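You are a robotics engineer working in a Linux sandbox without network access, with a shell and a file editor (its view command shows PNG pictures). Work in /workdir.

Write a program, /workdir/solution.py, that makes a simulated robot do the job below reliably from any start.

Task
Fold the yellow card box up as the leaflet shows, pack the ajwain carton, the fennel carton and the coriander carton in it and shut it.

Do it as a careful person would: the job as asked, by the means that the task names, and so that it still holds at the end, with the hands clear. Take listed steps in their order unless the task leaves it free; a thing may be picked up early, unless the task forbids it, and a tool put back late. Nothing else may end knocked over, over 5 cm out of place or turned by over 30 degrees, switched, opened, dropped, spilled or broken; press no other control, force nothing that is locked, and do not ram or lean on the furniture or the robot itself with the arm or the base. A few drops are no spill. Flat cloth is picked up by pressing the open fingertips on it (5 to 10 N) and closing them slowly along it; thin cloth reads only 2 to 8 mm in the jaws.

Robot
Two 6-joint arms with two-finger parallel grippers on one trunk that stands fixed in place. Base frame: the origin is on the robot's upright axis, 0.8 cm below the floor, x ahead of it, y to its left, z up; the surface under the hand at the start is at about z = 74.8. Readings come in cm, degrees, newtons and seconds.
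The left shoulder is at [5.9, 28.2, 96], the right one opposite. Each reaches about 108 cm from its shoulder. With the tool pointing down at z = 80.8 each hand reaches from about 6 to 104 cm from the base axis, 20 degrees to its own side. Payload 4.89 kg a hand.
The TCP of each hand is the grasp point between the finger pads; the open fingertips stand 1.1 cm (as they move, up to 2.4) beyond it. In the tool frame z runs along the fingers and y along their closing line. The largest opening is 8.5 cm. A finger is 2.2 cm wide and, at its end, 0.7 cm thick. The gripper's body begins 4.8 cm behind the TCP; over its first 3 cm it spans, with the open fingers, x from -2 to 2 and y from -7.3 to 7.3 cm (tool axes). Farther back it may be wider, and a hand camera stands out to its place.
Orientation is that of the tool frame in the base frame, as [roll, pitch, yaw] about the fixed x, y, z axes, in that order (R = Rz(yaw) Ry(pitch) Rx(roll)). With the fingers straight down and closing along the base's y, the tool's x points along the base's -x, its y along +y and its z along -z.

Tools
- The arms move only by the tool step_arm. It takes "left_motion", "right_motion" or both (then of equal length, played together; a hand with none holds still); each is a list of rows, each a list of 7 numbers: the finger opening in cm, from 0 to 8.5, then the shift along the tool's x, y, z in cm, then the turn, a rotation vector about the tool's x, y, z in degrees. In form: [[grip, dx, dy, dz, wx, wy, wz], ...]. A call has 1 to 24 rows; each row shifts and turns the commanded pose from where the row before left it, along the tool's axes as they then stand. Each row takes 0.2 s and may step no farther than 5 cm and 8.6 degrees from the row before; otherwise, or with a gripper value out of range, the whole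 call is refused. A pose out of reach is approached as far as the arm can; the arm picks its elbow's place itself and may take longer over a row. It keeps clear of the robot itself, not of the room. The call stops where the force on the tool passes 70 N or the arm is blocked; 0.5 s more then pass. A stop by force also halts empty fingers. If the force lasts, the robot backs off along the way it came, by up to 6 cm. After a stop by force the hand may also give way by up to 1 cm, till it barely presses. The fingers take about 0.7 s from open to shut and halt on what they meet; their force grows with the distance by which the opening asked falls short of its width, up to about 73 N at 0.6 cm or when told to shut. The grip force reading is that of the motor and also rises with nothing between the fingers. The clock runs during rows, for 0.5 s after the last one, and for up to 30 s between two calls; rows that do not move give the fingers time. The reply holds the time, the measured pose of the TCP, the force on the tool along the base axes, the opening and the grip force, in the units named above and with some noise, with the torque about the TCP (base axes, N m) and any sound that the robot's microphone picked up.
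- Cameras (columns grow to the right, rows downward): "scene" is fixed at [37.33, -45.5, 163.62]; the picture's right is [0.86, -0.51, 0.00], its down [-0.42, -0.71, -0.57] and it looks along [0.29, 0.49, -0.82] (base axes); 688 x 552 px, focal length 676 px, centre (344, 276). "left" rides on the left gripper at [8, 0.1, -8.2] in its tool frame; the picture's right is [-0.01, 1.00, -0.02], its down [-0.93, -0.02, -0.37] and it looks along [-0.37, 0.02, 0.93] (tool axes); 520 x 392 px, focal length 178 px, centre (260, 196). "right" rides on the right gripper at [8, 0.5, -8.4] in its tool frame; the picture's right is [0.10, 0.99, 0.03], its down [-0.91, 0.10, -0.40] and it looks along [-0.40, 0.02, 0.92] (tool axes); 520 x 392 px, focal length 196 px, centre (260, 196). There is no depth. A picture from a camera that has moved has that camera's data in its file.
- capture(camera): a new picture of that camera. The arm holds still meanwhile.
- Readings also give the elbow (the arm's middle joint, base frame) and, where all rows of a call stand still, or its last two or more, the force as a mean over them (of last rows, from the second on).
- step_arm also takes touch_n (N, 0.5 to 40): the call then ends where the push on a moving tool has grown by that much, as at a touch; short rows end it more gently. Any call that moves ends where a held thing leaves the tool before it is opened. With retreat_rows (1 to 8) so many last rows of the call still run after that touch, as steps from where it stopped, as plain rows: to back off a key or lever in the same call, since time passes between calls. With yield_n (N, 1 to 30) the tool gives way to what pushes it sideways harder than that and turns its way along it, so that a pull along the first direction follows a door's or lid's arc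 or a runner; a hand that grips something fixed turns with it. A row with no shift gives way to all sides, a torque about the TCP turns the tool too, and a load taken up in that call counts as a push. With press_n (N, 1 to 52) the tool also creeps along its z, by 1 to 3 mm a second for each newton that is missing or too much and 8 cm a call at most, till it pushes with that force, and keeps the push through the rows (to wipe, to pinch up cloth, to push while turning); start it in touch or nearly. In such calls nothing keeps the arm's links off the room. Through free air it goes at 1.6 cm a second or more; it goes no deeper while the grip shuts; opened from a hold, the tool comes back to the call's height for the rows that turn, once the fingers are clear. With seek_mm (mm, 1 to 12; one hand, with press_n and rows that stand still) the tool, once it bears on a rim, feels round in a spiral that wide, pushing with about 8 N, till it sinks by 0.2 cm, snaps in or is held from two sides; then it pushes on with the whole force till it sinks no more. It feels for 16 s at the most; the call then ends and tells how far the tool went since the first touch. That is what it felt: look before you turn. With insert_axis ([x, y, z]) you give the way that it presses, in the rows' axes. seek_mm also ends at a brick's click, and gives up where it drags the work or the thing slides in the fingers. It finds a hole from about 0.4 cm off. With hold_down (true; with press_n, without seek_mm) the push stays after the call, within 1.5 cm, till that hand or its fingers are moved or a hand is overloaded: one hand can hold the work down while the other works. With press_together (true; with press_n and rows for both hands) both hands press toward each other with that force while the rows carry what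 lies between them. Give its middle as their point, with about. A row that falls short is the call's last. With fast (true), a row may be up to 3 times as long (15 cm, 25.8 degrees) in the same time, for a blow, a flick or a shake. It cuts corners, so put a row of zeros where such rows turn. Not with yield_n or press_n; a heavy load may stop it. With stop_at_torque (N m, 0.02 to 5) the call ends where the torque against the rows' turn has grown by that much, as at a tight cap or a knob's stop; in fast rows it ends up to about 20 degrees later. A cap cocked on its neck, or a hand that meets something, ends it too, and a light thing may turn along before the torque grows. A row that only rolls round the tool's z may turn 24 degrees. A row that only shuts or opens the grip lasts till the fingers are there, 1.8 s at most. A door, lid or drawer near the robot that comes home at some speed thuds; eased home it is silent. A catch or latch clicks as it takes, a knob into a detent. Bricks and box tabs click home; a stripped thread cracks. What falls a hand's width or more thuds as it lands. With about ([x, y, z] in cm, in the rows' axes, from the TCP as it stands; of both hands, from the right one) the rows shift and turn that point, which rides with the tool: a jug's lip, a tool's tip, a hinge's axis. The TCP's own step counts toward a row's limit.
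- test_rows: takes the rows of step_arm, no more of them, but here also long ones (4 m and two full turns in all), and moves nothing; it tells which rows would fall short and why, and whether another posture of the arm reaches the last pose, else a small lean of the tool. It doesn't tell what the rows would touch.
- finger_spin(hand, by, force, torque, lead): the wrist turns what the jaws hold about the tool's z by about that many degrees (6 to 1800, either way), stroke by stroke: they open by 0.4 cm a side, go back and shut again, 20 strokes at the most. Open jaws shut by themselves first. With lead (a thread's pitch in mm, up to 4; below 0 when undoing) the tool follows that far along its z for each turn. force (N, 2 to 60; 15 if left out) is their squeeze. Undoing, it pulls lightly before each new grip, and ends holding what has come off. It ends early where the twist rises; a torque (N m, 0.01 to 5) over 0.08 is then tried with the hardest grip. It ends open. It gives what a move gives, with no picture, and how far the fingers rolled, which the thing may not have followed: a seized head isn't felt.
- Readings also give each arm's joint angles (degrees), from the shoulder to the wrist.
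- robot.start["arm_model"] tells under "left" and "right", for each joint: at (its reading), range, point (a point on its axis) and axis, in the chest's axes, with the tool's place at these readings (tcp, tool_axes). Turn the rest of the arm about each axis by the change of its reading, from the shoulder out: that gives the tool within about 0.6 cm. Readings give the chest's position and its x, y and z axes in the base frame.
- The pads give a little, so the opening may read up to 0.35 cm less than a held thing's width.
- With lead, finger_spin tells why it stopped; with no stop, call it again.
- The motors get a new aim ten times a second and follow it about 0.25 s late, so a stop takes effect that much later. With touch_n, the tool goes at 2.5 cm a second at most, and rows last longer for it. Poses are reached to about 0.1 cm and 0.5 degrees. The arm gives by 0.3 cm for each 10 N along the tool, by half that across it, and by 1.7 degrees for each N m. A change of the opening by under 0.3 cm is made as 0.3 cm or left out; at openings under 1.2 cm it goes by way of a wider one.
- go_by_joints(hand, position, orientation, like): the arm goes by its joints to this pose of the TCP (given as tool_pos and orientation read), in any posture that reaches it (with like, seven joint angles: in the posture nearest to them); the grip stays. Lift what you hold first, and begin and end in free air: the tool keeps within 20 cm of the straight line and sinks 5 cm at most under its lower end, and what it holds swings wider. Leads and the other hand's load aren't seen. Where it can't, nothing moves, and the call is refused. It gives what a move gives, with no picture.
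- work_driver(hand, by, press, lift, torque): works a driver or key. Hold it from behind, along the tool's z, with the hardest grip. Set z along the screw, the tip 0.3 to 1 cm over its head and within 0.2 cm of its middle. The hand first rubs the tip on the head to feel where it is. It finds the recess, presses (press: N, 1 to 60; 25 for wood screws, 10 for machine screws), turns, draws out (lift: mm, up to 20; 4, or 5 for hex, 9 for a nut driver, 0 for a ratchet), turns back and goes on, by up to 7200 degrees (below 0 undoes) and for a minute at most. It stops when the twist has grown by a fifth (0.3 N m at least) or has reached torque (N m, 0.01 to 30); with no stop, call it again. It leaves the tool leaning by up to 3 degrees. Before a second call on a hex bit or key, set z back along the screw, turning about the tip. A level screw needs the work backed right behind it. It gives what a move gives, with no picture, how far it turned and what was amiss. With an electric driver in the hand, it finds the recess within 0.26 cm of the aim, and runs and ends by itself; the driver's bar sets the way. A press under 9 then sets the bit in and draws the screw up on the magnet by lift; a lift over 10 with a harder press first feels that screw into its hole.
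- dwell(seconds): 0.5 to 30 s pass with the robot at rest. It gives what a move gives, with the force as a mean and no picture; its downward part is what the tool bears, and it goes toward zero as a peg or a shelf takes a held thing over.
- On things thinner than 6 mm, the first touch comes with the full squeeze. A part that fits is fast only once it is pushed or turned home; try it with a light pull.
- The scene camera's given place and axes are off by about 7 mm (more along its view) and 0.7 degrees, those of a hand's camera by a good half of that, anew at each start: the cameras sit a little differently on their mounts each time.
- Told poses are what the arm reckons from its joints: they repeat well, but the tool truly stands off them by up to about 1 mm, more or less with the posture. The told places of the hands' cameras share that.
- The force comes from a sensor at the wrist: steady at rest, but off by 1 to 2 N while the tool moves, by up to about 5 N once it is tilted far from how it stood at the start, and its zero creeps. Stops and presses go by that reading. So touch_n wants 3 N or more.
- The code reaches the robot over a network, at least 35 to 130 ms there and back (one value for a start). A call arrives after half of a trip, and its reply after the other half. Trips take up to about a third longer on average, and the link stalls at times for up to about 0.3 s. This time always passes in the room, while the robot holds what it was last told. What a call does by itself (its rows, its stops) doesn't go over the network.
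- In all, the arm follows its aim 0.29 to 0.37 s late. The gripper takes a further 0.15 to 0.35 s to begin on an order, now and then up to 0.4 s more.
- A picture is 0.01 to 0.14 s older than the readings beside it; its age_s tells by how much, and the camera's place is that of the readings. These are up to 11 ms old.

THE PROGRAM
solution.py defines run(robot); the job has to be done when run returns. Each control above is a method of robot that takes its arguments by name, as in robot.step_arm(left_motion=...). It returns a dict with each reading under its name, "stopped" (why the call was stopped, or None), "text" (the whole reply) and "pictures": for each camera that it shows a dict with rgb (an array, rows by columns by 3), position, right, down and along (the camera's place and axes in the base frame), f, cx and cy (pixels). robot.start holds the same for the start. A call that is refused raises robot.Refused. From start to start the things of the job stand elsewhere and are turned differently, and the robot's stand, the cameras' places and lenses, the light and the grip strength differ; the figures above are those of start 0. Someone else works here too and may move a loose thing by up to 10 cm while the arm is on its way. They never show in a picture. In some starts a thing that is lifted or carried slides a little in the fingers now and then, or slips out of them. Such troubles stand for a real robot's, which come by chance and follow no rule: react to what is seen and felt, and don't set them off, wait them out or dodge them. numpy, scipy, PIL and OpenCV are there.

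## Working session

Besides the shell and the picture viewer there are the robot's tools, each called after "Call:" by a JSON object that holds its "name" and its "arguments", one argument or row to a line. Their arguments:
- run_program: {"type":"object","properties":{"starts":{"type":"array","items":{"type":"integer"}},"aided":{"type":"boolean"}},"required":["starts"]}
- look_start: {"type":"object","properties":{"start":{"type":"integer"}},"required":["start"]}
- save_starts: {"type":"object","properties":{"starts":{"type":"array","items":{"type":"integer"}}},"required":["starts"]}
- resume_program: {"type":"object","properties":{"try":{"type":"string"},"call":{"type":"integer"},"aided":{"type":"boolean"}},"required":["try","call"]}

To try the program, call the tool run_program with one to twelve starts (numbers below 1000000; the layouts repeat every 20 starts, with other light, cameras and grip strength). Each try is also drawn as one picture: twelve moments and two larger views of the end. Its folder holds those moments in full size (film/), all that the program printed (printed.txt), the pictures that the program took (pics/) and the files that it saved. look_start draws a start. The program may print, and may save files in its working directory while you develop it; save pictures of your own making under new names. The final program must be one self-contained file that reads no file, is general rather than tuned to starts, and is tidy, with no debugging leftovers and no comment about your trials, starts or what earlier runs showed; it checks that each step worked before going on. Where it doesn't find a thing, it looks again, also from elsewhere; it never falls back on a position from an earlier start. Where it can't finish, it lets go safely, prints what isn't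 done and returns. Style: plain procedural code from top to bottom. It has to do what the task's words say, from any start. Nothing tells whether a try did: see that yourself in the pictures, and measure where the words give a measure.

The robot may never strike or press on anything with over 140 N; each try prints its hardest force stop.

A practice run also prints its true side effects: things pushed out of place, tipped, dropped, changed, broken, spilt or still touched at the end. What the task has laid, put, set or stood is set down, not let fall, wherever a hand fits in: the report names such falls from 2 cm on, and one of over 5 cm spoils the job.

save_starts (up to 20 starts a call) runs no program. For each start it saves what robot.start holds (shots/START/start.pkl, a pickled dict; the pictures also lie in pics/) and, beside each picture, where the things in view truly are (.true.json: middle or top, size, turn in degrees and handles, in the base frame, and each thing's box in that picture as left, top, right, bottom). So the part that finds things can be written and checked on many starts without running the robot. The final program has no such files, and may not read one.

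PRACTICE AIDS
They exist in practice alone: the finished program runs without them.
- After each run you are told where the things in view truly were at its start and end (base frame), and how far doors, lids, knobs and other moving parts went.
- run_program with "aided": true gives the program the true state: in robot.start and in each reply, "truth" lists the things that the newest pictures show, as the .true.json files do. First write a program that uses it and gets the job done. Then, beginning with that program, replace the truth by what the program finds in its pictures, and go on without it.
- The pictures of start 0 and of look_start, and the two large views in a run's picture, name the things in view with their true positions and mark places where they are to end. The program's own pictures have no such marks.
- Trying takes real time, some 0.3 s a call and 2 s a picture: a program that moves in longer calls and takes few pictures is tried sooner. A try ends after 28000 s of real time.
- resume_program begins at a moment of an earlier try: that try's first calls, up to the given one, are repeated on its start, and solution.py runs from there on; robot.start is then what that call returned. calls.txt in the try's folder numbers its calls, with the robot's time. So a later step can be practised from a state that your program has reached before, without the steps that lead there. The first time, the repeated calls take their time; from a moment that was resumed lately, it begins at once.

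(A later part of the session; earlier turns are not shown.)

```bash
cd /workdir && cat dev/v.py
```

```text
# The blank, lying flat in its own frame: x across, y from the front wall to the lid.
# Each panel has its parent and its outline; the first two corners are the ends of its crease.
CARD = 0.3
PANELS = {
    "base": (None, [(9.15, -8.65), (9.15, 8.65), (-9.15, 8.65), (-9.15, -8.65)]),
    "front wall": ("base", [(9.15, -8.65), (-9.15, -8.65), (-9.15, -13.45), (9.15, -13.45)]),
    "wall top": ("front wall", [(9.15, -13.45), (-9.15, -13.45), (-9.15, -14.15), (9.15, -14.15)]),
    "inner wall": ("wall top", [(8.85, -14.15), (-8.85, -14.15), (-8.62, -18.75), (-6.9, -18.75), (-6.7, -19.05), (-3.5, -19.05),
                                (-3.3, -18.75), (3.3, -18.75), (3.5, -19.05), (6.7, -19.05), (6.9, -18.75), (8.62, -18.75)]),
    "back wall": ("base", [(-9.15, 8.65), (9.15, 8.65), (9.15, 13.45), (-9.15, 13.45)]),
    "lid": ("back wall", [(-8.7, 13.45), (8.7, 13.45), (8.7, 29.78), (-8.7, 29.78)]),
    "flap": ("lid", [(-8.17, 29.78), (8.17, 29.78), (7.03, 33.71), (-7.03, 33.71)]),
    "far side": ("base", [(9.15, 8.32), (9.15, -8.32), (13.95, -8.32), (13.95, 8.32)]),
    "far front ear": ("far side", [(13.77, -8.32), (9.5, -8.32), (9.5, -14.3), (12.8, -14.3), (13.77, -12.3)]),
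    "far back ear": ("far side", [(9.5, 8.32), (13.77, 8.32), (13.77, 11.9), (12.8, 13.87), (9.5, 13.87)]),
    "far wing": ("lid", [(8.7, 29.12), (8.7, 13.89), (9.55, 14.2), (10.2, 14.75), (11.25, 15.92), (12.64, 18.45), (12.64, 27.47)]),
}
for name, (parent, outline) in list(PANELS.items()):
    if name.startswith("far"):
        PANELS[name.replace("far", "near")] = (parent.replace("far", "near"), [(-x, y) for x, y in outline[1::-1] + outline[:1:-1]])
CREASES = list(PANELS)[1:]
# Each thing stands out from the table by one colour channel against another.
CHANNELS = {"box": (1, 2), "ajwain": (2, 1), "fennel": (1, 0), "coriander": (0, 1)}
CARTONS = list(CHANNELS)[1:]
MOUNT = {(hand, k): spread for hand in HANDS for k, spread in enumerate((0.4, 0.4, 0.6, 0.5, 0.5, 0.5))}
CELL = 0.5
GRID = np.stack(np.meshgrid(np.arange(20, 115, CELL), np.arange(-75, 85, CELL), indexing="ij"), -1)


def view(name, picture):
    """A hand camera's picture, made ready for measuring."""
    rgb = cv2.GaussianBlur(np.asarray(picture["rgb"], np.float32), (0, 0), 0.7)
    return dict(name=name, rgb=rgb, position=vec(*picture["position"]), f=picture["f"], centre=vec(picture["cx"], picture["cy"]),
                axes=np.column_stack([picture["right"], picture["down"], picture["along"]]),
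                hands=np.vstack([hand_spheres((*measured(h), opening(h))) for h in HANDS]))


def hidden(shot, points):
    """Which of the points lie behind a hand in the picture."""
    rays, centres = points - shot["position"], shot["hands"][:, :3] - shot["position"]
    far = np.linalg.norm(rays, axis=-1, keepdims=True)
    ahead = rays / far @ centres.T
    tangent = (centres ** 2).sum(1) - shot["hands"][:, 3] ** 2
    return ((tangent > 0) & (ahead > 0) & (ahead < far) & (ahead ** 2 > tangent)).any(-1)


def shade(shot, thing):
    """How much each pixel has the thing's colour; the white print on a carton is filled in."""
    if thing not in shot:
        more, less = (shot["rgb"][..., k] for k in CHANNELS[thing])
        shot[thing] = (more - less) / 100
        if thing != "box":
            size = int(np.clip(2 * shot["f"] / (shot["position"][2] - S["box"]["z"]), 5, 30)) * 2 + 1
            patch = cv2.getStructuringElement(cv2.MORPH_ELLIPSE, (size, size))
            shot[thing] = cv2.morphologyEx(2 * (more - less) / (more + less + 60), cv2.MORPH_CLOSE, patch)
    return shot[thing]


def camera(shot, state):
    off = vec(*(state.get((shot["name"], k), S["mount"].get((shot["name"], k), 0)) for k in range(6)))
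    return shot["position"] + shot["axes"] @ off[:3], shot["axes"] @ rot(off[3:])


def project(shot, points, state={}):
    eye, axes = camera(shot, state)
    p = (points - eye) @ axes
    return shot["centre"] + shot["f"] * p[..., :2] / np.maximum(p[..., 2:], 0.5)


def sample(image, pixels):
    """The picture's values at a table of pixels; NaN outside it."""
    pixels = pixels.astype(np.float32)
    values = cv2.remap(image, pixels[..., 0], pixels[..., 1], cv2.INTER_LINEAR)
    values[((pixels < 1) | (pixels > vec(*image.shape[1::-1]) - 2)).any(-1)] = np.nan
    return values


def panels(state):
    """The middle plane of each panel in the box frame: its corners and the normal of its inner face."""
    placed, out = {None: (np.eye(3), UP * CARD / 2)}, {}
    for name, (parent, outline) in PANELS.items():
        corners = np.c_[outline, np.zeros(len(outline))]
        turn, shift = placed[parent]
        if parent and state[name]:
            fold = rot(np.sign(corners[1] - corners[0]) * state[name])
            turn, shift = turn @ fold, shift + turn @ (corners[0] - fold @ corners[0])
        placed[name] = turn, shift
        out[name] = corners @ turn.T + shift, turn[:, 2]
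    return out


def faces(state, eye):
    """The thing's faces that are turned to the eye, in the base frame."""
    origin, axes = vec(state["x"], state["y"], state["z"]), rot(UP * state["yaw"])
    eye = (eye - origin) @ axes
    if state["thing"] == "box":
        out = [corners + normal * np.sign((eye - corners[0]) @ normal) * CARD / 2 for corners, normal in panels(state).values()]
    else:
        half = vec(state["length"], state["width"], state["height"]) / 2
        square = vec([1, -1, -1], [1, 1, -1], [1, 1, 1], [1, -1, 1])
        out = [np.roll(square, k, 1) * half * np.sign(eye) + UP * half[2] for k in range(3)]
    return [origin + face @ axes.T for face in out]


def face_at(shot, state, outlines, pixels):
    """Which of the faces shows at each pixel; -1 for none."""
    eye, axes = camera(shot, state)
    rays = np.c_[(pixels - shot["centre"]) / shot["f"], np.ones(len(pixels))] @ axes.T
    nearest, depth = np.full(len(pixels), -1), np.full(len(pixels), np.inf)
    for k, face in enumerate(outlines):
        u = face[1] - face[0]
        normal = np.cross(u, face[2] - face[1])
        plane = np.c_[u, np.cross(normal, u)]
        far = (face[0] - eye) @ normal / (rays @ normal + 1e-12)
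        a = (face - eye) @ plane - (rays * far[:, None] @ plane)[:, None]
        b = np.roll(a, 1, 1)
        crossings = ((a[..., 1] > 0) != (b[..., 1] > 0)) & ((a[..., 0] * b[..., 1] > a[..., 1] * b[..., 0]) == (b[..., 1] > a[..., 1]))
        hit = (crossings.sum(1) % 2 == 1) & (far > 0) & (far < depth)
        nearest[hit], depth[hit] = k, far[hit]
    return nearest


def edge_points(shot, state):
    """Points on the edges that should show in a picture, as weights on the faces' corners, with their outward normals there."""
    outlines = faces(state, shot["position"])
    corners = np.vstack(outlines)
    rows, first = [], 0
    for k, face in enumerate(outlines):
        for i, length in enumerate(np.linalg.norm(np.roll(face, -1, 0) - face, axis=1)):
            n = int(length / 0.6)
            rows += [(k, first + i, first + (i + 1) % len(face), k > 0 and i > 0, (t + 0.5) / n) for t in range(n)]
        first += len(face)
    rows = np.array(rows)
    face, start, end, cut = rows[:, :4].T.astype(int)
    weights = np.eye(first)[start] * (1 - rows[:, 4:]) + np.eye(first)[end] * rows[:, 4:]
    pixels = project(shot, weights @ corners, state)
    along = project(shot, weights @ corners + 0.01 * (corners[end] - corners[start]), state) - pixels
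    normals = along[:, ::-1] * (1, -1) / (np.linalg.norm(along, axis=1, keepdims=True) + 1e-9)
    one, other = face_at(shot, state, outlines, np.vstack([pixels - 2.5 * normals, pixels + 2.5 * normals])).reshape(2, -1)
    normals[one != face] *= -1
    beyond = np.where(one == face, other, one)
    shows = beyond < 0
    if state["thing"] == "box":
        parents = np.array([list(PANELS).index(parent or "base") for parent, _ in PANELS.values()])
        raised = (weights @ corners)[:, 2] > state["z"] + 1.5
        shows |= (cut > 0) & raised & (parents[beyond] != face)
    shows &= ~hidden(shot, weights @ corners)
    keep = shows & ((one == face) != (other == face)) & (abs(pixels / shot["centre"] - 1) < 0.97).all(1)
    return weights[keep], pixels[keep], normals[keep], face[keep], beyond[keep] >= 0


def edge_steps(shot, thing, pixels, normals, within, reach):
    """The fall of the thing's colour across each edge point, at each whole pixel up to reach from it."""
    line = pixels[:, None] + np.arange(-reach - 1, reach + 2)[:, None] * normals[:, None]
    across = normals[:, None, ::-1] * (1.5, -1.5)
    falls = [sample(shade(shot, thing), line + k * across) for k in (-1, 0, 1)]
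    falls = np.nan_to_num([f[:, :-2] - f[:, 2:] for f in falls])
    return np.where(within[:, None], abs(falls.mean(0)), falls.mean(0)) - falls.std(0)


def find_edges(shot, state, reach):
    weights, pixels, normals, face, within = edge_points(shot, state)
    if not len(face):
        return weights, pixels, normals, np.zeros(0), np.zeros(0), face
    falls = edge_steps(shot, state["thing"], pixels, normals, within, reach + 1)
    offsets = np.arange(-reach, reach + 1)
    best = (falls[:, 1:-1] * (1 - 0.5 * (offsets / reach) ** 2)).argmax(1)
    before, peak, after = (falls[np.arange(len(best)), best + k] for k in range(3))
    off = offsets[best] + np.clip((after - before) / 2 / np.maximum(2 * peak - before - after, 1e-6), -0.5, 0.5)
    trust = np.clip(peak / 0.06 - 0.4, 0, 1) * (peak >= np.maximum(before, after))
    return weights, pixels + off[:, None] * normals, normals, trust, off, face


def fit(shots, state, spreads, reaches=(12, 6, 3, 2)):
    """Moves the given values of the state, each within about its spread, till the thing's edges lie on those in the pictures."""
    keys, spread = list(spreads), vec(*spreads.values())
    prior = vec(*(state[k] if k in state else S["mount"][k] for k in keys))
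    change = np.zeros(len(keys))

    def changed(by):
        return {**state, **dict(zip(keys, prior + by * spread))}

    def misses(by):
        moved = changed(by)
        return np.concatenate([((project(shot, weights @ np.vstack(faces(moved, shot["position"])), moved) - targets) * normals).sum(1)
                               for shot, (weights, targets, normals, *_) in zip(shots, found)])

    for reach in reaches:
        found = [find_edges(shot, changed(change), reach) for shot in shots]
        trust = np.concatenate([f[3] for f in found])
        miss = misses(change)
        slopes = np.column_stack([(misses(change + 1e-4 * unit) - miss) / 1e-4 for unit in np.eye(len(keys))])
        step = np.zeros(len(keys))
        for scale in np.geomspace(reach / 1.5, 0.25 + reach / 8, 8):
            weighted = slopes.T * trust / (1 + ((miss + slopes @ step) / scale) ** 2) ** 2 / (2 + reach)
            step = -np.linalg.solve(weighted @ slopes + np.eye(len(keys)), weighted @ miss + change)
        change += step
    return changed(change)


def agreement(shots, state, parts=None):
    """The share of the thing's edges, or of those of some panels, that the pictures show where the state has them."""
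    hits = []
    for shot in shots:
        *_, trust, off, face = find_edges(shot, state, 3)
        chosen = np.isin(face, [list(PANELS).index(p) for p in parts]) if parts else face >= 0
        hits += list((trust * (abs(off) < 1.3))[chosen])
    return sum(hits) / (len(hits) + 3)


def plan_view(shot, image, height):
    """A picture's values as seen from above, on GRID at that height; NaN where it doesn't show them."""
    points = np.dstack([GRID, np.full(GRID.shape[:2], height)])
    return np.where(hidden(shot, points), np.nan, sample(image, project(shot, points)))


def search(shots, state, count=2):
    """The likeliest places and turns of a thing anywhere on the table."""
    box = state["thing"] == "box"
    height = state["z"] + (CARD if box else state["height"])
    plans = np.array([plan_view(shot, shade(shot, state["thing"]), height) for shot in shots])
    plan = np.clip(np.nansum(plans, 0) / np.maximum(np.isfinite(plans).sum(0), 1), 0, None)
    size = 80 if box else 16
    outlines = faces({**state, "x": 0, "y": 0, "yaw": 0}, vec(1, 1, 1000))
    best = []
    for yaw in range(-180, 180 if box else 0, 6):
        inside = np.zeros((2 * size + 1, 2 * size + 1), np.float32)
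        for face in outlines:
            cv2.fillPoly(inside, [np.round((face @ rot(UP * yaw).T)[:, 1::-1] / CELL + size).astype(np.int32)], 1)
        rim = cv2.dilate(inside, cv2.getStructuringElement(cv2.MORPH_ELLIPSE, (11, 11) if box else (7, 7))) - inside
        score = cv2.filter2D(plan, -1, inside / inside.sum() - rim / rim.sum(), borderType=cv2.BORDER_REPLICATE)
        if not box:
            score[on_table(GRID @ (1, 1j)) < 0] = 0
        x, y = GRID.reshape(-1, 2)[score.argmax()]
        best.append((score.max(), {**state, "x": x, "y": y, "yaw": yaw}))
    peaks = [b for k, b in enumerate(best) if b[0] >= max(best[k - 1][0], best[(k + 1) % len(best)][0])]
    return [b[1] for b in sorted(peaks, key=lambda b: -b[0])[:count]]


def find_border(plans, centre, headings, distances, length):
    """The straight piece of line at which the wood's colour ends, as its middle and its outward direction."""
    best = -np.inf, None, None
    for out in turned(headings):
        spots = centre + out * (distances[:, None] + 1j * np.arange(-45, 46))
        cells = (np.dstack([spots.real, spots.imag]) - GRID[0, 0])[..., ::-1] / CELL
        falls = 0
        for plan in plans:
            warmth = sample(plan, cells)
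            fall = np.minimum(warmth[:-6] - warmth[6:], 1.5 * (warmth[2:-4] - warmth[4:-2]))
            falls += np.clip(np.nan_to_num(fall), -0.1, 0.15)
        score = cv2.blur(falls, (length, 1), borderType=cv2.BORDER_CONSTANT)
        if score.max() > best[0]:
            best = score.max(), spots[3:-3].flat[score.argmax()], out
    return best[1:]


def place(state):
    return complex(state["x"], state["y"])


def survey_table(shots):
    """Finds the table's front edge, its right end and the foot of the leaflet."""
    centre, turn = place(S["box"]), turned(S["box"]["yaw"])
    covered = beside_blank((GRID @ (1, 1j) - centre) / turn) < 1
    plans = []
    for shot in shots:
        red, blue = shot["rgb"][..., 0], shot["rgb"][..., 2]
        plans.append(np.where(covered, np.nan, plan_view(shot, (red - blue) / (red + blue + 60), S["box"]["z"])))
    S["front"] = find_border(plans, 60 + 5j, np.arange(155, 206), np.arange(-10, 36, CELL), 81)
    heading = np.angle(-S["front"][1], deg=True)
    S["leaflet"] = find_border(plans, centre + 7j * turn, heading + np.arange(-20, 21), np.arange(8, 55, CELL), 43)
    S["end"] = find_border(plans, 70, heading + np.arange(-92, -87), np.arange(15, 72, CELL), 51)


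def beside_blank(spots):
    """How far spots of the box frame lie outside the flat blank."""
    return np.minimum(np.maximum(abs(spots.real) - 13.95, abs(spots.imag - 7.4) - 21.7),
                      np.maximum(abs(spots.real) - 8.85, abs(spots.imag - 7.3) - 26.4))


def on_table(spots):
    """How far spots lie inside the table's edges."""
    return np.minimum(*(((middle - spots) / out).real for middle, out in (S["front"], S["end"])))


def leaflet_gap(spots, height=0.0):
    """How far points lie from the leaflet, which leans back from its foot."""
    behind = (spots - S["leaflet"][0]) / S["leaflet"][1]
    return np.maximum(height * cosd(54) - behind.real * sind(54), np.maximum(abs(behind.imag) - 21.5, height - 27))


def evidence(shots, state):
    """The edge points that the pictures bear out, less a share of those that they should."""
    found = [find_edges(shot, state, 3) for shot in shots]
    return sum((trust * np.exp(-(off / 2) ** 2) - 0.3).sum() for *_, trust, off, _ in found)


def best_fit(shots, guesses, spreads):
    return max((fit(shots, guess, spreads, (16, 10, 6, 3, 2)) for guess in guesses), key=lambda state: evidence(shots, state))


def nudged(state, shift, turn=0):
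    return {**state, "x": state["x"] + shift.real, "y": state["y"] + shift.imag, "yaw": state["yaw"] + turn}


def pictures(*hands):
    wait(0.5)
    return [view(hand, grab(hand)) for hand in hands]  # DEV
    return [view(hand, S["robot"].capture(camera=hand)["pictures"][hand]) for hand in hands]


def set_box(state):
    S["mount"].update({key: state.pop(key) for key in MOUNT if key in state})
    state["yaw"] = np.angle(turned(state["yaw"]), deg=True)
    S.update(box=state, origin=vec(state["x"], state["y"], state["z"]), axes=rot(UP * state["yaw"]))


def locate_box(shots, loose={}):
    """Brings the box's place, and the values named as loose, up to date; returns whether the pictures show it."""
    spreads = {"x": 2, "y": 2, "yaw": 6, **loose}
    before = S["box"]  # DEV
    box = fit(shots, S["box"], spreads, (10, 6, 3, 2))
    if agreement(shots, box) < 0.45:
        shifts = [0j, *(5 * turned(np.arange(0, 360, 60))), *(9 * turned(np.arange(15, 360, 30)))]
        nearby = [nudged(S["box"], shift, turn) for shift in shifts for turn in (-18, 0, 18)]
        box = best_fit(shots, [box] + search(shots, S["box"]) + nearby * (S["box"]["near side"] > 10), spreads)
    note(shots, before, box, loose)  # DEV
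    if agreement(shots, box) < 0.3:
        return False
    set_box(box)
    return True


def locate_carton(shots, name):
    """Brings a carton's place and size up to date; returns whether the pictures show it."""
    carton = search(shots, dict(thing=name, z=S["box"]["z"], length=9.6, width=4.0, height=2.2), 1)[0]
    carton["z"] += CARD * (abs(place(carton) - place(S["box"])) < 9)
    guesses = [nudged(carton, along * turned(carton["yaw"])) for along in (-1.6, 0, 1.6)]
    spreads = dict(x=1, y=1, yaw=8, length=0.6, width=0.3, height=0.1)
    carton = best_fit(shots, guesses, spreads)
    if agreement(shots, carton) < 0.6:
        carton = best_fit(shots, [carton] + [{**guess, "width": 2.2, "height": 4.0} for guess in guesses], spreads)
    note(shots, guesses[1], carton, {})  # DEV
    if agreement(shots, carton) < 0.5:
        return False
    S["cartons"][name] = carton
    return True
```

```bash
cd /workdir && cat dev/p.py dev/dbg.py
```

```text
def lookout(hand, ahead=58, aside=38, spin=0):
    return vec(ahead, HANDS[hand] * aside, S["box"]["z"] + 32), aim(HANDS[hand] * spin), 8.5


def seek_box(loose={}):
    """Looks for the box from high up, from one place after another."""
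    for ahead, aside, spin in ((58, 32, 0), (60, 24, -70), (68, 45, -30), (48, 30, 30)):
        go({hand: [lookout(hand, ahead, aside, spin)] for hand in HANDS})
        if locate_box(pictures(*HANDS), loose):
            return
    raise RuntimeError("the box is not to be seen")


def seek_carton(name):
    for ahead, aside, spin in ((64, 12, -70), (48, 25, 0), (72, 30, 40), (62, -8, -90), (56, 40, -110)):
        go({"left": [lookout("left", 55, 55)], "right": [lookout("right", ahead, aside, spin)]})
        if locate_carton(pictures("right"), name):
            return
    raise RuntimeError(f"the {name} carton is not to be seen")


def survey():
    """Finds the blank, the table's height and edges, the leaflet and the cartons, and how the cameras sit."""
    set_box(dict(thing="box", x=65, y=10, z=74.0, yaw=0, **dict.fromkeys(CREASES, 0.0)))
    shots = [view(hand, S["robot"].start["pictures"][hand]) for hand in HANDS]
    for left, right in (((60, 40, 0), (50, 26, 0)), ((58, 28, -70), (64, 16, -70))):
        go({"left": [lookout("left", *left)], "right": [lookout("right", *right)]})
        shots += pictures(*HANDS)
    set_box(best_fit(shots, search(shots, S["box"]), dict(x=3, y=3, z=2, yaw=6)))
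    if not locate_box(shots, {"z": 1, **MOUNT}):
        seek_box({"z": 2})
    hand, other = sorted(HANDS, key=lambda h: np.linalg.norm(S["shoulder"][h] - S["origin"]))
    above = lambda z: tip_pose((0, 3, z), (-S["box"]["yaw"] - 50 * HANDS[hand], 0, 0), 4)
    go({hand: [above(12), above(2.5)], other: [lookout(other)]})
    if not go({hand: [above(-2)]}, 0.2, touch_n=4):
        raise RuntimeError("the table is not where it was seen")
    set_box({**S["box"], "z": S["box"]["z"] + tip_now(hand)[2] - CARD})
    set_box(fit(shots, S["box"], {"x": 2, "y": 2, "yaw": 6, **MOUNT}, (8, 5, 3, 2, 2)))
    go({hand: [above(15), lookout(hand)]})
    survey_table(shots)
    S["cartons"] = {}
    for name in CARTONS:
        if not locate_carton(shots[1::2], name):
            seek_carton(name)
    if not locate_box(pictures(*HANDS)):
        seek_box()


def slack(hand, pose, shift=0j, turn=1 + 0j):
    """What a pose leaves to spare of the arm's reach and of the gap to the leaflet, once it is turned and shifted on the table."""
    p, axes, _ = pose
    shoulder, along = S["shoulder"][hand], complex(*axes[:2, 2]) * turn
    wrist = shift + turn * complex(*p[:2]) - 24.2 * along - complex(*shoulder[:2])
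    ahead = np.sqrt(np.maximum(abs(wrist) ** 2 - 13.4 ** 2, 1))
    heading = wrist / (ahead - 13.4j * HANDS[hand])
    last_link = -axes[2, 2] + 1j * (along / heading).real
    stretch = abs(ahead + 1j * (p[2] - 24.2 * axes[2, 2] - shoulder[2]) - 10 * last_link / abs(last_link))
    gaps = [leaflet_gap(shift + turn * complex(x, y), z - S["box"]["z"]) - radius for x, y, z, radius in hand_spheres(pose)]
    return np.min([81 - stretch] + gaps, 0)


def carton_pose(carton, way, height, grip):
    """The pose with the fingertips on either side of a carton, that high above its foot."""
    axes = aim(*way)
    return vec(carton["x"], carton["y"], carton["z"] + height) - axes[:, 2] * tip_length(carton["width"]), axes, grip


def carton_outline(carton):
    corners = np.outer((1, -1), carton["length"] * vec(-0.5, 0, 0.5) + 0.5j * carton["width"]).ravel()
    return place(carton) + turned(carton["yaw"]) * corners


def choose_grasp(carton):
    options = []
    for hand, side in HANDS.items():
        toward = turned(np.angle(complex(*S["shoulder"][hand][:2]) - place(carton), deg=True))
        for spin in np.arange((carton["yaw"] + 130) % 180 - 130, 130, 180):
            for lean in (0, 4, 8, 12):
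                way = (spin, lean * toward.real, lean * toward.imag)
                spare = min(slack(hand, carton_pose(carton, way, height, carton["width"] + 1.4)) for height in (0.8, 8))
                options.append((min(spare, 0.8) - 0.04 * lean - 0.001 * abs(spin + 40 * side) - 0.2 * side, hand, way))
    return max(options)[1:]


def make_room(hand, spots):
    """A pose for the other hand that is out of the way while this one works at those spots."""
    other = "left" if hand == "right" else "right"
    return {other: [lookout(other, 55, max(40, max(np.imag(spots) * HANDS[other]) + 38))]}


def squeeze():
    return S["reply"][S["carrier"] + "_finger_force"]


def pick_carton(name):
    """Takes hold of a carton, closing in small steps till it is just felt; returns whether that worked."""
    carton = S["cartons"][name]
    hand, way = choose_grasp(carton)
    S["carrier"] = hand
    hover = carton_pose(carton, way, 8, 8.5)
    high = hover[0] + UP * 10 + 0.05 * (S["shoulder"][hand] - hover[0]), *hover[1:]
    far = np.linalg.norm(hover[0] - S["pose"][hand][0]) > 12
    go({hand: [high] * int(far) + [hover], **make_room(hand, [place(carton), place(S["box"])])})
    if not locate_carton(pictures(hand), name):
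        go({hand: [high]})
        seek_carton(name)
        return False
    seen = S["cartons"][name]
    twist = (seen["yaw"] - way[0] + 90) % 180 - 90
    if abs(place(seen) - place(carton)) > 2 or abs(twist) > 12:
        return False
    at = lambda height, grip: carton_pose(seen, (way[0] + twist, *way[1:]), height, grip)
    wide = seen["width"] + 1.2
    go({hand: [at(8, wide), at(seen["height"] + 0.8, wide)]})
    shots = pictures(hand)
    log("  near", name, round(agreement(shots, fit(shots, seen, dict(x=0.3, y=0.3, z=0.2, yaw=2), (10, 6, 3))), 2))  # DEV
    if agreement(shots, fit(shots, seen, dict(x=0.3, y=0.3, z=0.2, yaw=2), (10, 6, 3))) > 0.25:
        if not go({hand: [at(0.8, wide)]}, 0.5, touch_n=4):
            for grip in min(seen["width"], S.get("felt", 8) + 0.04) - np.arange(0, 0.5, 0.04):
                go({hand: [at(0.8, grip + 0.45), at(0.8, grip)]})
                log(f"  grip {grip:.2f} {squeeze()}")  # DEV
                if squeeze() > 1.5:
                    S["felt"] = max(grip, S.get("felt", 0))
                    return True
    go({hand: [shifted(hand, (0, 0, 0), wide), at(8, wide)]})
    return False


def move_carton(name, spot, spin, into_box=False):
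    """Sets a carton down at a spot, its length along the given spin of the hand, and makes sure that it lies there."""
    for _ in range(7):
        if not pick_carton(name):
            continue
        hand, carton = S["carrier"], S["cartons"][name]
        grip, S["events"] = S["pose"][hand][2], ""
        there = {**carton, "x": spot.real, "y": spot.imag, "z": S["box"]["z"] + CARD * into_box}
        at = lambda height, wider=0, shift=0j: carton_pose(nudged(there, shift), (spin, 0, 0), height, grip + wider)
        if not into_box:
            path = [shifted(hand, UP * 3.3), at(4.1)]
        elif abs(place(carton) - place(S["box"])) < 19 or local(vec(carton["x"], carton["y"], 0))[1] > -14:
            path = [shifted(hand, UP * 6), at(6.5)]
        else:
            path = [shifted(hand, UP * 3.3), at(3.8, 0, -17 * turned(spin)), at(6.5, 0, -16 * turned(spin)), at(6.5)]
        go({hand: path}, 2.5)
        log(f"  carried {squeeze()}")  # DEV
        if "held thing left" not in S["events"]:
            go({hand: [at(0.8)]}, 0.5, touch_n=4)
        go({hand: [shifted(hand, (0, 0, 0), grip + 0.6), at(7, 0.6), at(13, 8.5 - grip)]})
        if not locate_carton(pictures(hand), name):
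            seek_carton(name)
        miss = (place(S["cartons"][name]) - spot) / turned(spin)
        if abs(miss.real) < 1.5 and abs(miss.imag) < 0.6 and abs(sind(S["cartons"][name]["yaw"] - spin)) < 0.15:
            return
    raise RuntimeError(f"the {name} carton could not be set down in its place")


def room(needs, centre, turn):
    """What the box would leave to spare at other places: for the hands' poses, and for spots that have to be on the table."""
    poses, spots = needs
    by = turn / turned(S["box"]["yaw"])
    spare = [slack(hand, pose, centre - by * place(S["box"]), by) for hand, pose in poses]
    spare += [measure(centre + turn * spot) for spot in spots for measure in (on_table, leaflet_gap)]
    return np.min(spare + [(18 - abs(np.angle(turn, deg=True))) / 2, centre.imag + 4], 0)


def carton_room(centre, turn, names=CARTONS):
    return np.min([beside_blank((spot - centre) / turn) for name in names for spot in carton_outline(S["cartons"][name])], 0)


def best_place(needs, least_gap=-np.inf):
    """The place and turn for the box with enough to spare, at least that gap to the cartons and a short way to go."""
    x, y, yaw = (v.ravel() for v in np.mgrid[50:85:0.5, -5:30:1.0, -16:17:2.0])
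    centre, turn = x + 1j * y, turned(yaw)
    way = abs(centre - place(S["box"])) + 15 * abs(turn - turned(S["box"]["yaw"]))
    gap = carton_room(centre, turn)
    k = np.argmax(np.minimum(room(needs, centre, turn), 3) + 0.03 * np.clip(gap, -8, 5) - 0.02 * way - 100 * (gap < least_gap))
    return centre[k], turn[k]


def park_carton(name, centre, turn):
    """Puts a carton where it is clear of the blank, as that lies now and as it is to lie."""
    spots = GRID[::2, ::2].reshape(-1, 2) @ (1, 1j)
    clear = np.minimum(beside_blank((spots - centre) / turn) - 3, beside_blank((spots - place(S["box"])) / turned(S["box"]["yaw"])))
    spare = [on_table(spots) - 7, leaflet_gap(spots) - 12, clear - 7]
    spare += [abs(spots - spot) - 7.5 for other in CARTONS if other != name for spot in carton_outline(S["cartons"][other])]
    for hand in ("right", choose_grasp(S["cartons"][name])[0]):
        spare.append(23 - abs(abs(spots - complex(*S["shoulder"][hand][:2])) - 62))
    score = 10 * np.minimum(np.min(spare, 0), 0) + np.minimum(clear, 20) - 0.1 * abs(spots - centre + 30j) - 10 * (spots.imag > centre.imag)
    move_carton(name, spots[score.argmax()], np.angle(-S["front"][1], deg=True))


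def push_arcs():
    """Pushes with two fingertips on an edge, which the blank follows without slipping: the spot and inward direction
    of the edge, and the shift and turn of the box frame along the way."""
    edges = [(-19.05j, 1j), (33.71j, -1j)]
    edges += [(complex(side * x, y), -side) for side in (1, -1) for x, y in ((13.9, -8), (13.95, -1), (13.9, 6.5), (12.64, 23))]
    middle, gyration, travel = 7j, 17.5, np.r_[0:8:1.0, 8:29:2.0]
    rows = [(spot, inward, inward * turned(slant), spot + 1j * inward * offset - middle)
            for spot, inward in edges for slant in (-12, 0, 12) for offset in (-2.5, 0, 2.5)]
    spot, inward, way, arm = np.array(rows).T[..., None]
    angle = (np.conj(arm) * way).imag / gyration ** 2 * travel
    turn = np.exp(1j * angle)
    return spot, inward, middle + way * travel * np.exp(0.5j * angle) * np.sinc(angle / 2 / np.pi) - turn * middle, turn


def blank_room(centre, turn):
    """How far the sliding blank is from the leaflet, the cartons and from tipping off the table."""
    corners = [complex(side * x, y) for side in (1, -1) for x, y in ((8.8, -19), (13.8, -14), (14, 12), (12.7, 28), (7, 33.7))]
    foot, out = S["leaflet"]
    spare = [leaflet_gap(centre + turn * corner) for corner in corners]
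    spare += [beside_blank((foot + end * out - centre) / turn) for end in (-21.5j, 21.5j)]
    middle = centre + 6.5j * turn
    return np.min(spare + [carton_room(centre, turn), on_table(middle) - 6, 25 - ((middle - foot) / out).imag], 0)


def pusher_room(spot, across):
    """What each hand has to spare at the spots, its fingers spread along the given direction, both on the table or both beyond it."""
    fingers = np.array([spot + 4 * across, spot - 4 * across])
    inside = on_table(fingers)
    spare = [np.maximum(inside.min(0) - 1.8, -inside.max(0) - 3.5), *(leaflet_gap(fingers) - 2)]
    spare += [leaflet_gap(spot + knuckle * across, 4) - 3 for knuckle in (7, -7)]
    spare += [abs(fingers - p).min(0) - 3.5 for carton in S["cartons"].values() for p in carton_outline(carton)]
    return np.array([np.minimum(np.min(spare, 0), 28.5 - abs(abs(spot - complex(*S["shoulder"][hand][:2])) - 61)) for hand in HANDS])


def plan_push(needs, goal, goal_turn):
    """The first of a short series of pushes to a place with enough room: the hand, its spots and its ways; None if there is none."""
    spot, inward, shift, twist = push_arcs()
    start, start_turn = place(S["box"]), turned(S["box"]["yaw"])
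    enough, margin = min(room(needs, goal, goal_turn), 3) - 0.8, min(blank_room(start, start_turn) - 0.1, 1)
    beam, visited = [(start, start_turn, 0, None)], []
    for depth in range(10):
        centre, turn = (np.array([node[k] for node in beam])[:, None, None] for k in (0, 1))
        centre, turn = centre + turn * shift, turn * twist
        able = pusher_room(centre + turn * (spot - 1.4 * inward), 1j * inward * turn) > min(depth, 0.7)
        able = np.logical_and.accumulate(able & (blank_room(centre, turn) > margin), -1)
        nodes = np.argwhere(able.any(0))
        centre, turn = centre[able.any(0)], turn[able.any(0)]
        cost = abs(centre - goal + 6.5j * (turn - goal_turn)) + 30 * abs(np.angle(turn / goal_turn))
        near = np.flatnonzero(cost < 25)
        spare = np.minimum(room(needs, centre[near], turn[near]), carton_room(centre[near], turn[near]) - 1.5)
        cost[near] = np.where(spare > enough, -100 - 3 * np.minimum(spare, 3.5), cost[near])
        effort = np.array([node[2] for node in beam])[nodes[:, 0]] + 0.15 * nodes[:, 2]
        cost += effort
        cells = np.round(centre / 3) + 1000 * np.round(np.angle(turn) / 0.15)
        order = np.argsort(cost)
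        order = order[~np.isin(cells[order], visited) | (cost[order] < 0)]
        chosen = order[np.sort(np.unique(cells[order], return_index=True)[1])[:100]]
        visited += list(cells[chosen])
        beam = [(centre[k], turn[k], effort[k], beam[parent][3] or (arc, step, able[:, parent, arc, step]))
                for k, (parent, arc, step) in zip(chosen, nodes[chosen])]
        if not beam:
            return None
        if cost.min() < 0:
            arc, step, hands = beam[0][3]
            turns = start_turn * twist[arc, :step + 1]
            spots = start + start_turn * shift[arc, :step + 1] + turns * (spot[arc] - 1.1 * inward[arc])
            hand = max(np.array(list(HANDS))[hands], key=lambda h: HANDS[h] * (spots.imag.mean() - 5))
            S["depth"] = depth + 1  # DEV
            S["planned"] = start + start_turn * shift[arc, step], turns[-1]  # DEV
            return str(hand), spots, turns * inward[arc]
    return None


def push_blank(hand, spots, inward):
    spins = np.degrees(np.unwrap(np.angle(inward)))
    spins -= 180 * np.round(spins.mean() / 180)
    at = lambda spot, spin, z: (vec(spot.real, spot.imag, S["box"]["z"] + z + tip_length(7)), aim(spin), 7)
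    first, last = spots[0] - 0.7 * inward[0], spots[-1] - 0.4 * inward[-1]
    home = 0.06 * (complex(*S["shoulder"][hand][:2]) - spots)
    go({hand: [at(first + home[0], spins[0], 16), at(first, spins[0], 6)], **make_room(hand, spots)})
    before = S["box"]
    if not locate_box(pictures(*HANDS)) or abs(place(S["box"]) - place(before)) + abs(S["box"]["yaw"] - before["yaw"]) / 4 < 1.5:
        go({hand: [at(first, spins[0], 1)]})
        go({hand: [at(first, spins[0], -1)]}, 0.25, touch_n=3)
        press = {"press_n": 4} if on_table(first) > 0 else {}
        go({hand: [at(spot, spin, tip_now(hand)[2]) for spot, spin in zip(spots, spins)]}, 1.5, **press)
        resync(hand)
        go({hand: [at(last, spins[-1], 0.3), at(last, spins[-1], 6), at(last + home[-1], spins[-1], 16)]})
        log("  planned", np.round(S["planned"][0], 1), round(np.angle(S["planned"][1], deg=True)), S["depth"], hand)  # DEV


def place_blank():
    """Slides the blank to where both hands can work on it, after moving cartons that lie in the way."""
    for _ in range(16):
        needs = blank_needs()
        goal = best_place(needs)
        here = place(S["box"]), turned(S["box"]["yaw"])
        placed = room(needs, *here) > min(room(needs, *goal), 3) - 1.6
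        log("  room", np.round(room(needs, *here), 1), np.round(room(needs, *goal), 1), goal[0], round(np.angle(goal[1], deg=True)))  # DEV
        in_way = [name for name in CARTONS if carton_room(*(here if placed else goal), [name]) < (2.5 if placed else 4.5)]
        if in_way:
            park_carton(in_way[0], *(here if placed else goal))
        elif placed:
            return
        else:
            push = plan_push(needs, *goal)
            if push:
                push_blank(*push)
            else:
                park_carton(min(CARTONS, key=lambda name: carton_room(*here, [name])), *goal)
        seek_box()
    raise RuntimeError("the blank could not be brought within reach")


import pickle,traceback,base64,time
np.set_printoptions(suppress=True,linewidth=200,precision=2)
D=dict(n=0,T={},last={},raw=[])
NAMES={'far side':'right side','near side':'left side','flap':'lid flap','far wing':'right lid wing','near wing':'left lid wing'}
def tname(k): return NAMES.get(k,k.replace('far','right').replace('near','left'))
def ab(k): return {'far wing':'fW','near wing':'nW'}.get(k,''.join(w[0] for w in k.split()))
def log(*a):
    with open('log.txt','a') as f: print(*a,file=f)
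def truth(r):
    t=r.get('truth') or []
    if isinstance(t,dict): t=t['things']
    D['last']={x['name'].replace('yellow card box','').strip() or 'box':x for x in t}; D['T'].update(D['last'])
def tpose():
    T=D['last']; M={'left side':(-9.15,0),'right side':(9.15,0),'front wall':(0,-8.65),'back wall':(0,8.65)}
    if 'box' not in T: return None
    b=T['box']
    if sum(k in T for k in M)<2: return vec(*b['centre'][:2],b['centre'][2]-.15,b['yaw'])
    P=np.array([complex(*M[k]) for k in M if k in T]+[0]); Q=np.array([complex(*T[k]['pivot'][:2]) for k in M if k in T]+[complex(*b['centre'][:2])])
    a=np.angle(((Q-Q.mean())*np.conj(P-P.mean())).sum()); c=Q.mean()-P.mean()*np.exp(1j*a)
    return vec(c.real,c.imag,(sum(b['foot_top_z'])+b['centre'][2]-.45)/3,np.degrees(a))
def off():
    p=tpose()
    if p is None: return ''
    e=local(p[:3]); return f"| {e[0]:.1f} {e[1]:.1f} {(p[3]-S['box']['yaw']+180)%360-180:.1f}"+(f" TILT{D['last']['box']['tilt']}" if D['last']['box']['tilt'] else '')
def ang():
    T=D['last']; new={k:T[tname(k)]['now'] for k in CREASES if tname(k) in T}; old=D.setdefault('ang',{})
    s=' '.join(f"{ab(k)}={v:.0f}" for k,v in new.items() if abs(v-old.get(k,0))>2); old.update({k:v for k,v in new.items() if abs(v-old.get(k,0))>2}); return s
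def rep(tag,h='right',finger=0):
    log(f"{S['reply']['time']:.0f}",tag,h[0],' '.join(f'{v:.2f}' for v in tip_now(h,finger)),f"g{S['reply'][h+'_opening']:.1f}",'F'+','.join(f'{v:.0f}' for v in S['axes'].T@force(h)),ang(),off())
def grab(c):
    r=S['robot'].capture(camera=c); truth(r); return r['pictures'][c]
def sounds():
    truth(S['reply'])
    s=[l for l in S['reply']['text'].split('\n') if not l.startswith(('left_','right_','chest','time','stop','left joints','right joints'))]
    if s: log('TEXT',[l[:110] for l in s])
def note(shots,before,after,loose):
    D['n']+=1
    pickle.dump(dict(shots=[{k:(v.astype(np.float16) if k=='rgb' else v) for k,v in s.items() if k not in CHANNELS} for s in shots],before=before,after=dict(after),loose=loose,T=D['T'],pose=tpose(),S={k:v for k,v in S.items() if k not in('robot','reply','events')}),open(f"look{D['n']:03d}.pkl",'wb'))
    a=f"{S['reply']['time']:.0f} look{D['n']} {after['thing']} a{agreement(shots,after):.2f} at {after['x']:.1f},{after['y']:.1f},{after['yaw']:.0f}"
    if after['thing']=='box':
        p=tpose()
        if p is not None: a+=f" err {after['x']-p[0]:.1f} {after['y']-p[1]:.1f} {after['z']-p[2]:.1f} {(after['yaw']-p[3]+180)%360-180:.1f}"
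        log(a,*[f"{ab(k)}{after[k]:.0f}/{D['T'].get(tname(k),{}).get('now',-1):.0f}" for k in loose if k in CREASES and loose[k]>4])
    else:
        u=D['T'].get(after['thing']+' carton')
        log(a,f"w{after['width']:.2f}",*([f"err {after['x']-u['centre'][0]:.1f} {after['y']-u['centre'][1]:.1f} {(after['yaw']-u['yaw']+90)%180-90:.0f} w{u['size'][1]} tilt{u['tilt']}"] if u else []))
def scan(shots,expected):
    for k in expected:
        t=D['last'].get(tname(k))
        if t and abs(t['now']-S['box'][k])>14: log('  CHEAT',k,t['now']); S['box'][k]=t['now']
def dev_run(jobs):
    first=0
    if RESUME:
        first,st=pickle.loads(base64.b64decode(RESUME)); st.pop('pose'); S.update(st)
    for k,(name,job) in enumerate(jobs):
        if k<first or k>LAST: continue
        log(f"== {k} {name} t={S['reply']['time']}"); pickle.dump((k,{k:v for k,v in S.items() if k not in('robot','reply','events')}),open(f'state{k}.pkl','wb'))
        try: job()
        except Exception as e:
            log('FAIL',repr(e)[:200],[f'{f.name}:{f.lineno}' for f in traceback.extract_tb(e.__traceback__)][1:]); rep('end','left'); rep('end'); [grab(c) for c in ('left','right','scene')]; return
    log(f"== done t={S['reply']['time']}"); grab('scene'); D['ang']={}; log(ang()); pickle.dump((LAST+1,{k:v for k,v in S.items() if k not in('robot','reply','events')}),open(f'state{LAST+1}.pkl','wb'))
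```

```bash
cd /workdir && ./mk && ls runs | tail -3 && cat lg; cat lk; cat ed.py
```

```text
037_start87
038_start28
038_start3
#!/bin/bash
date; d=$(ls -d /workdir/runs/* | tail -1); echo $d; grep -v "STOP.*changed by as much" $d/log.txt | cut -c1-220
#!/usr/bin/env python3
# lk RUN start:look start:look ...
exec(open('/workdir/dev/vt.py').read()); ims=[]
for a in sys.argv[2:]:
    s,n=a.split(':'); d=load(f'{int(sys.argv[1]):03d}_start{s}',n)
    for sh in d['shots']: im=draw(sh,[d['after']],1); cv2.putText(im,a,(5,25),0,.7,(0,0,255),2); ims.append(im)
sheet(ims,min(len(ims),3 if len(ims) in(5,6,9) else 4))
def sub(f,*pairs):
    p=f'/workdir/dev/{f}.py'; s=open(p).read()
    for a,b in zip(pairs[::2],pairs[1::2]):
        assert s.count(a)==1,(s.count(a),a)
        s=s.replace(a,b)
    open(p,'w').write(s)
def fn(f,name,text):
    import re
    p=f'/workdir/dev/{f}.py'; s=open(p).read(); m=re.search(rf'^def {name}\(.*?(?=^def |\Z)',s,re.S|re.M)
    open(p,'w').write(s[:m.start()]+(text.strip('\n')+('\n\n\n' if m.end()<len(s) else '\n') if text else '')+s[m.end():])
```

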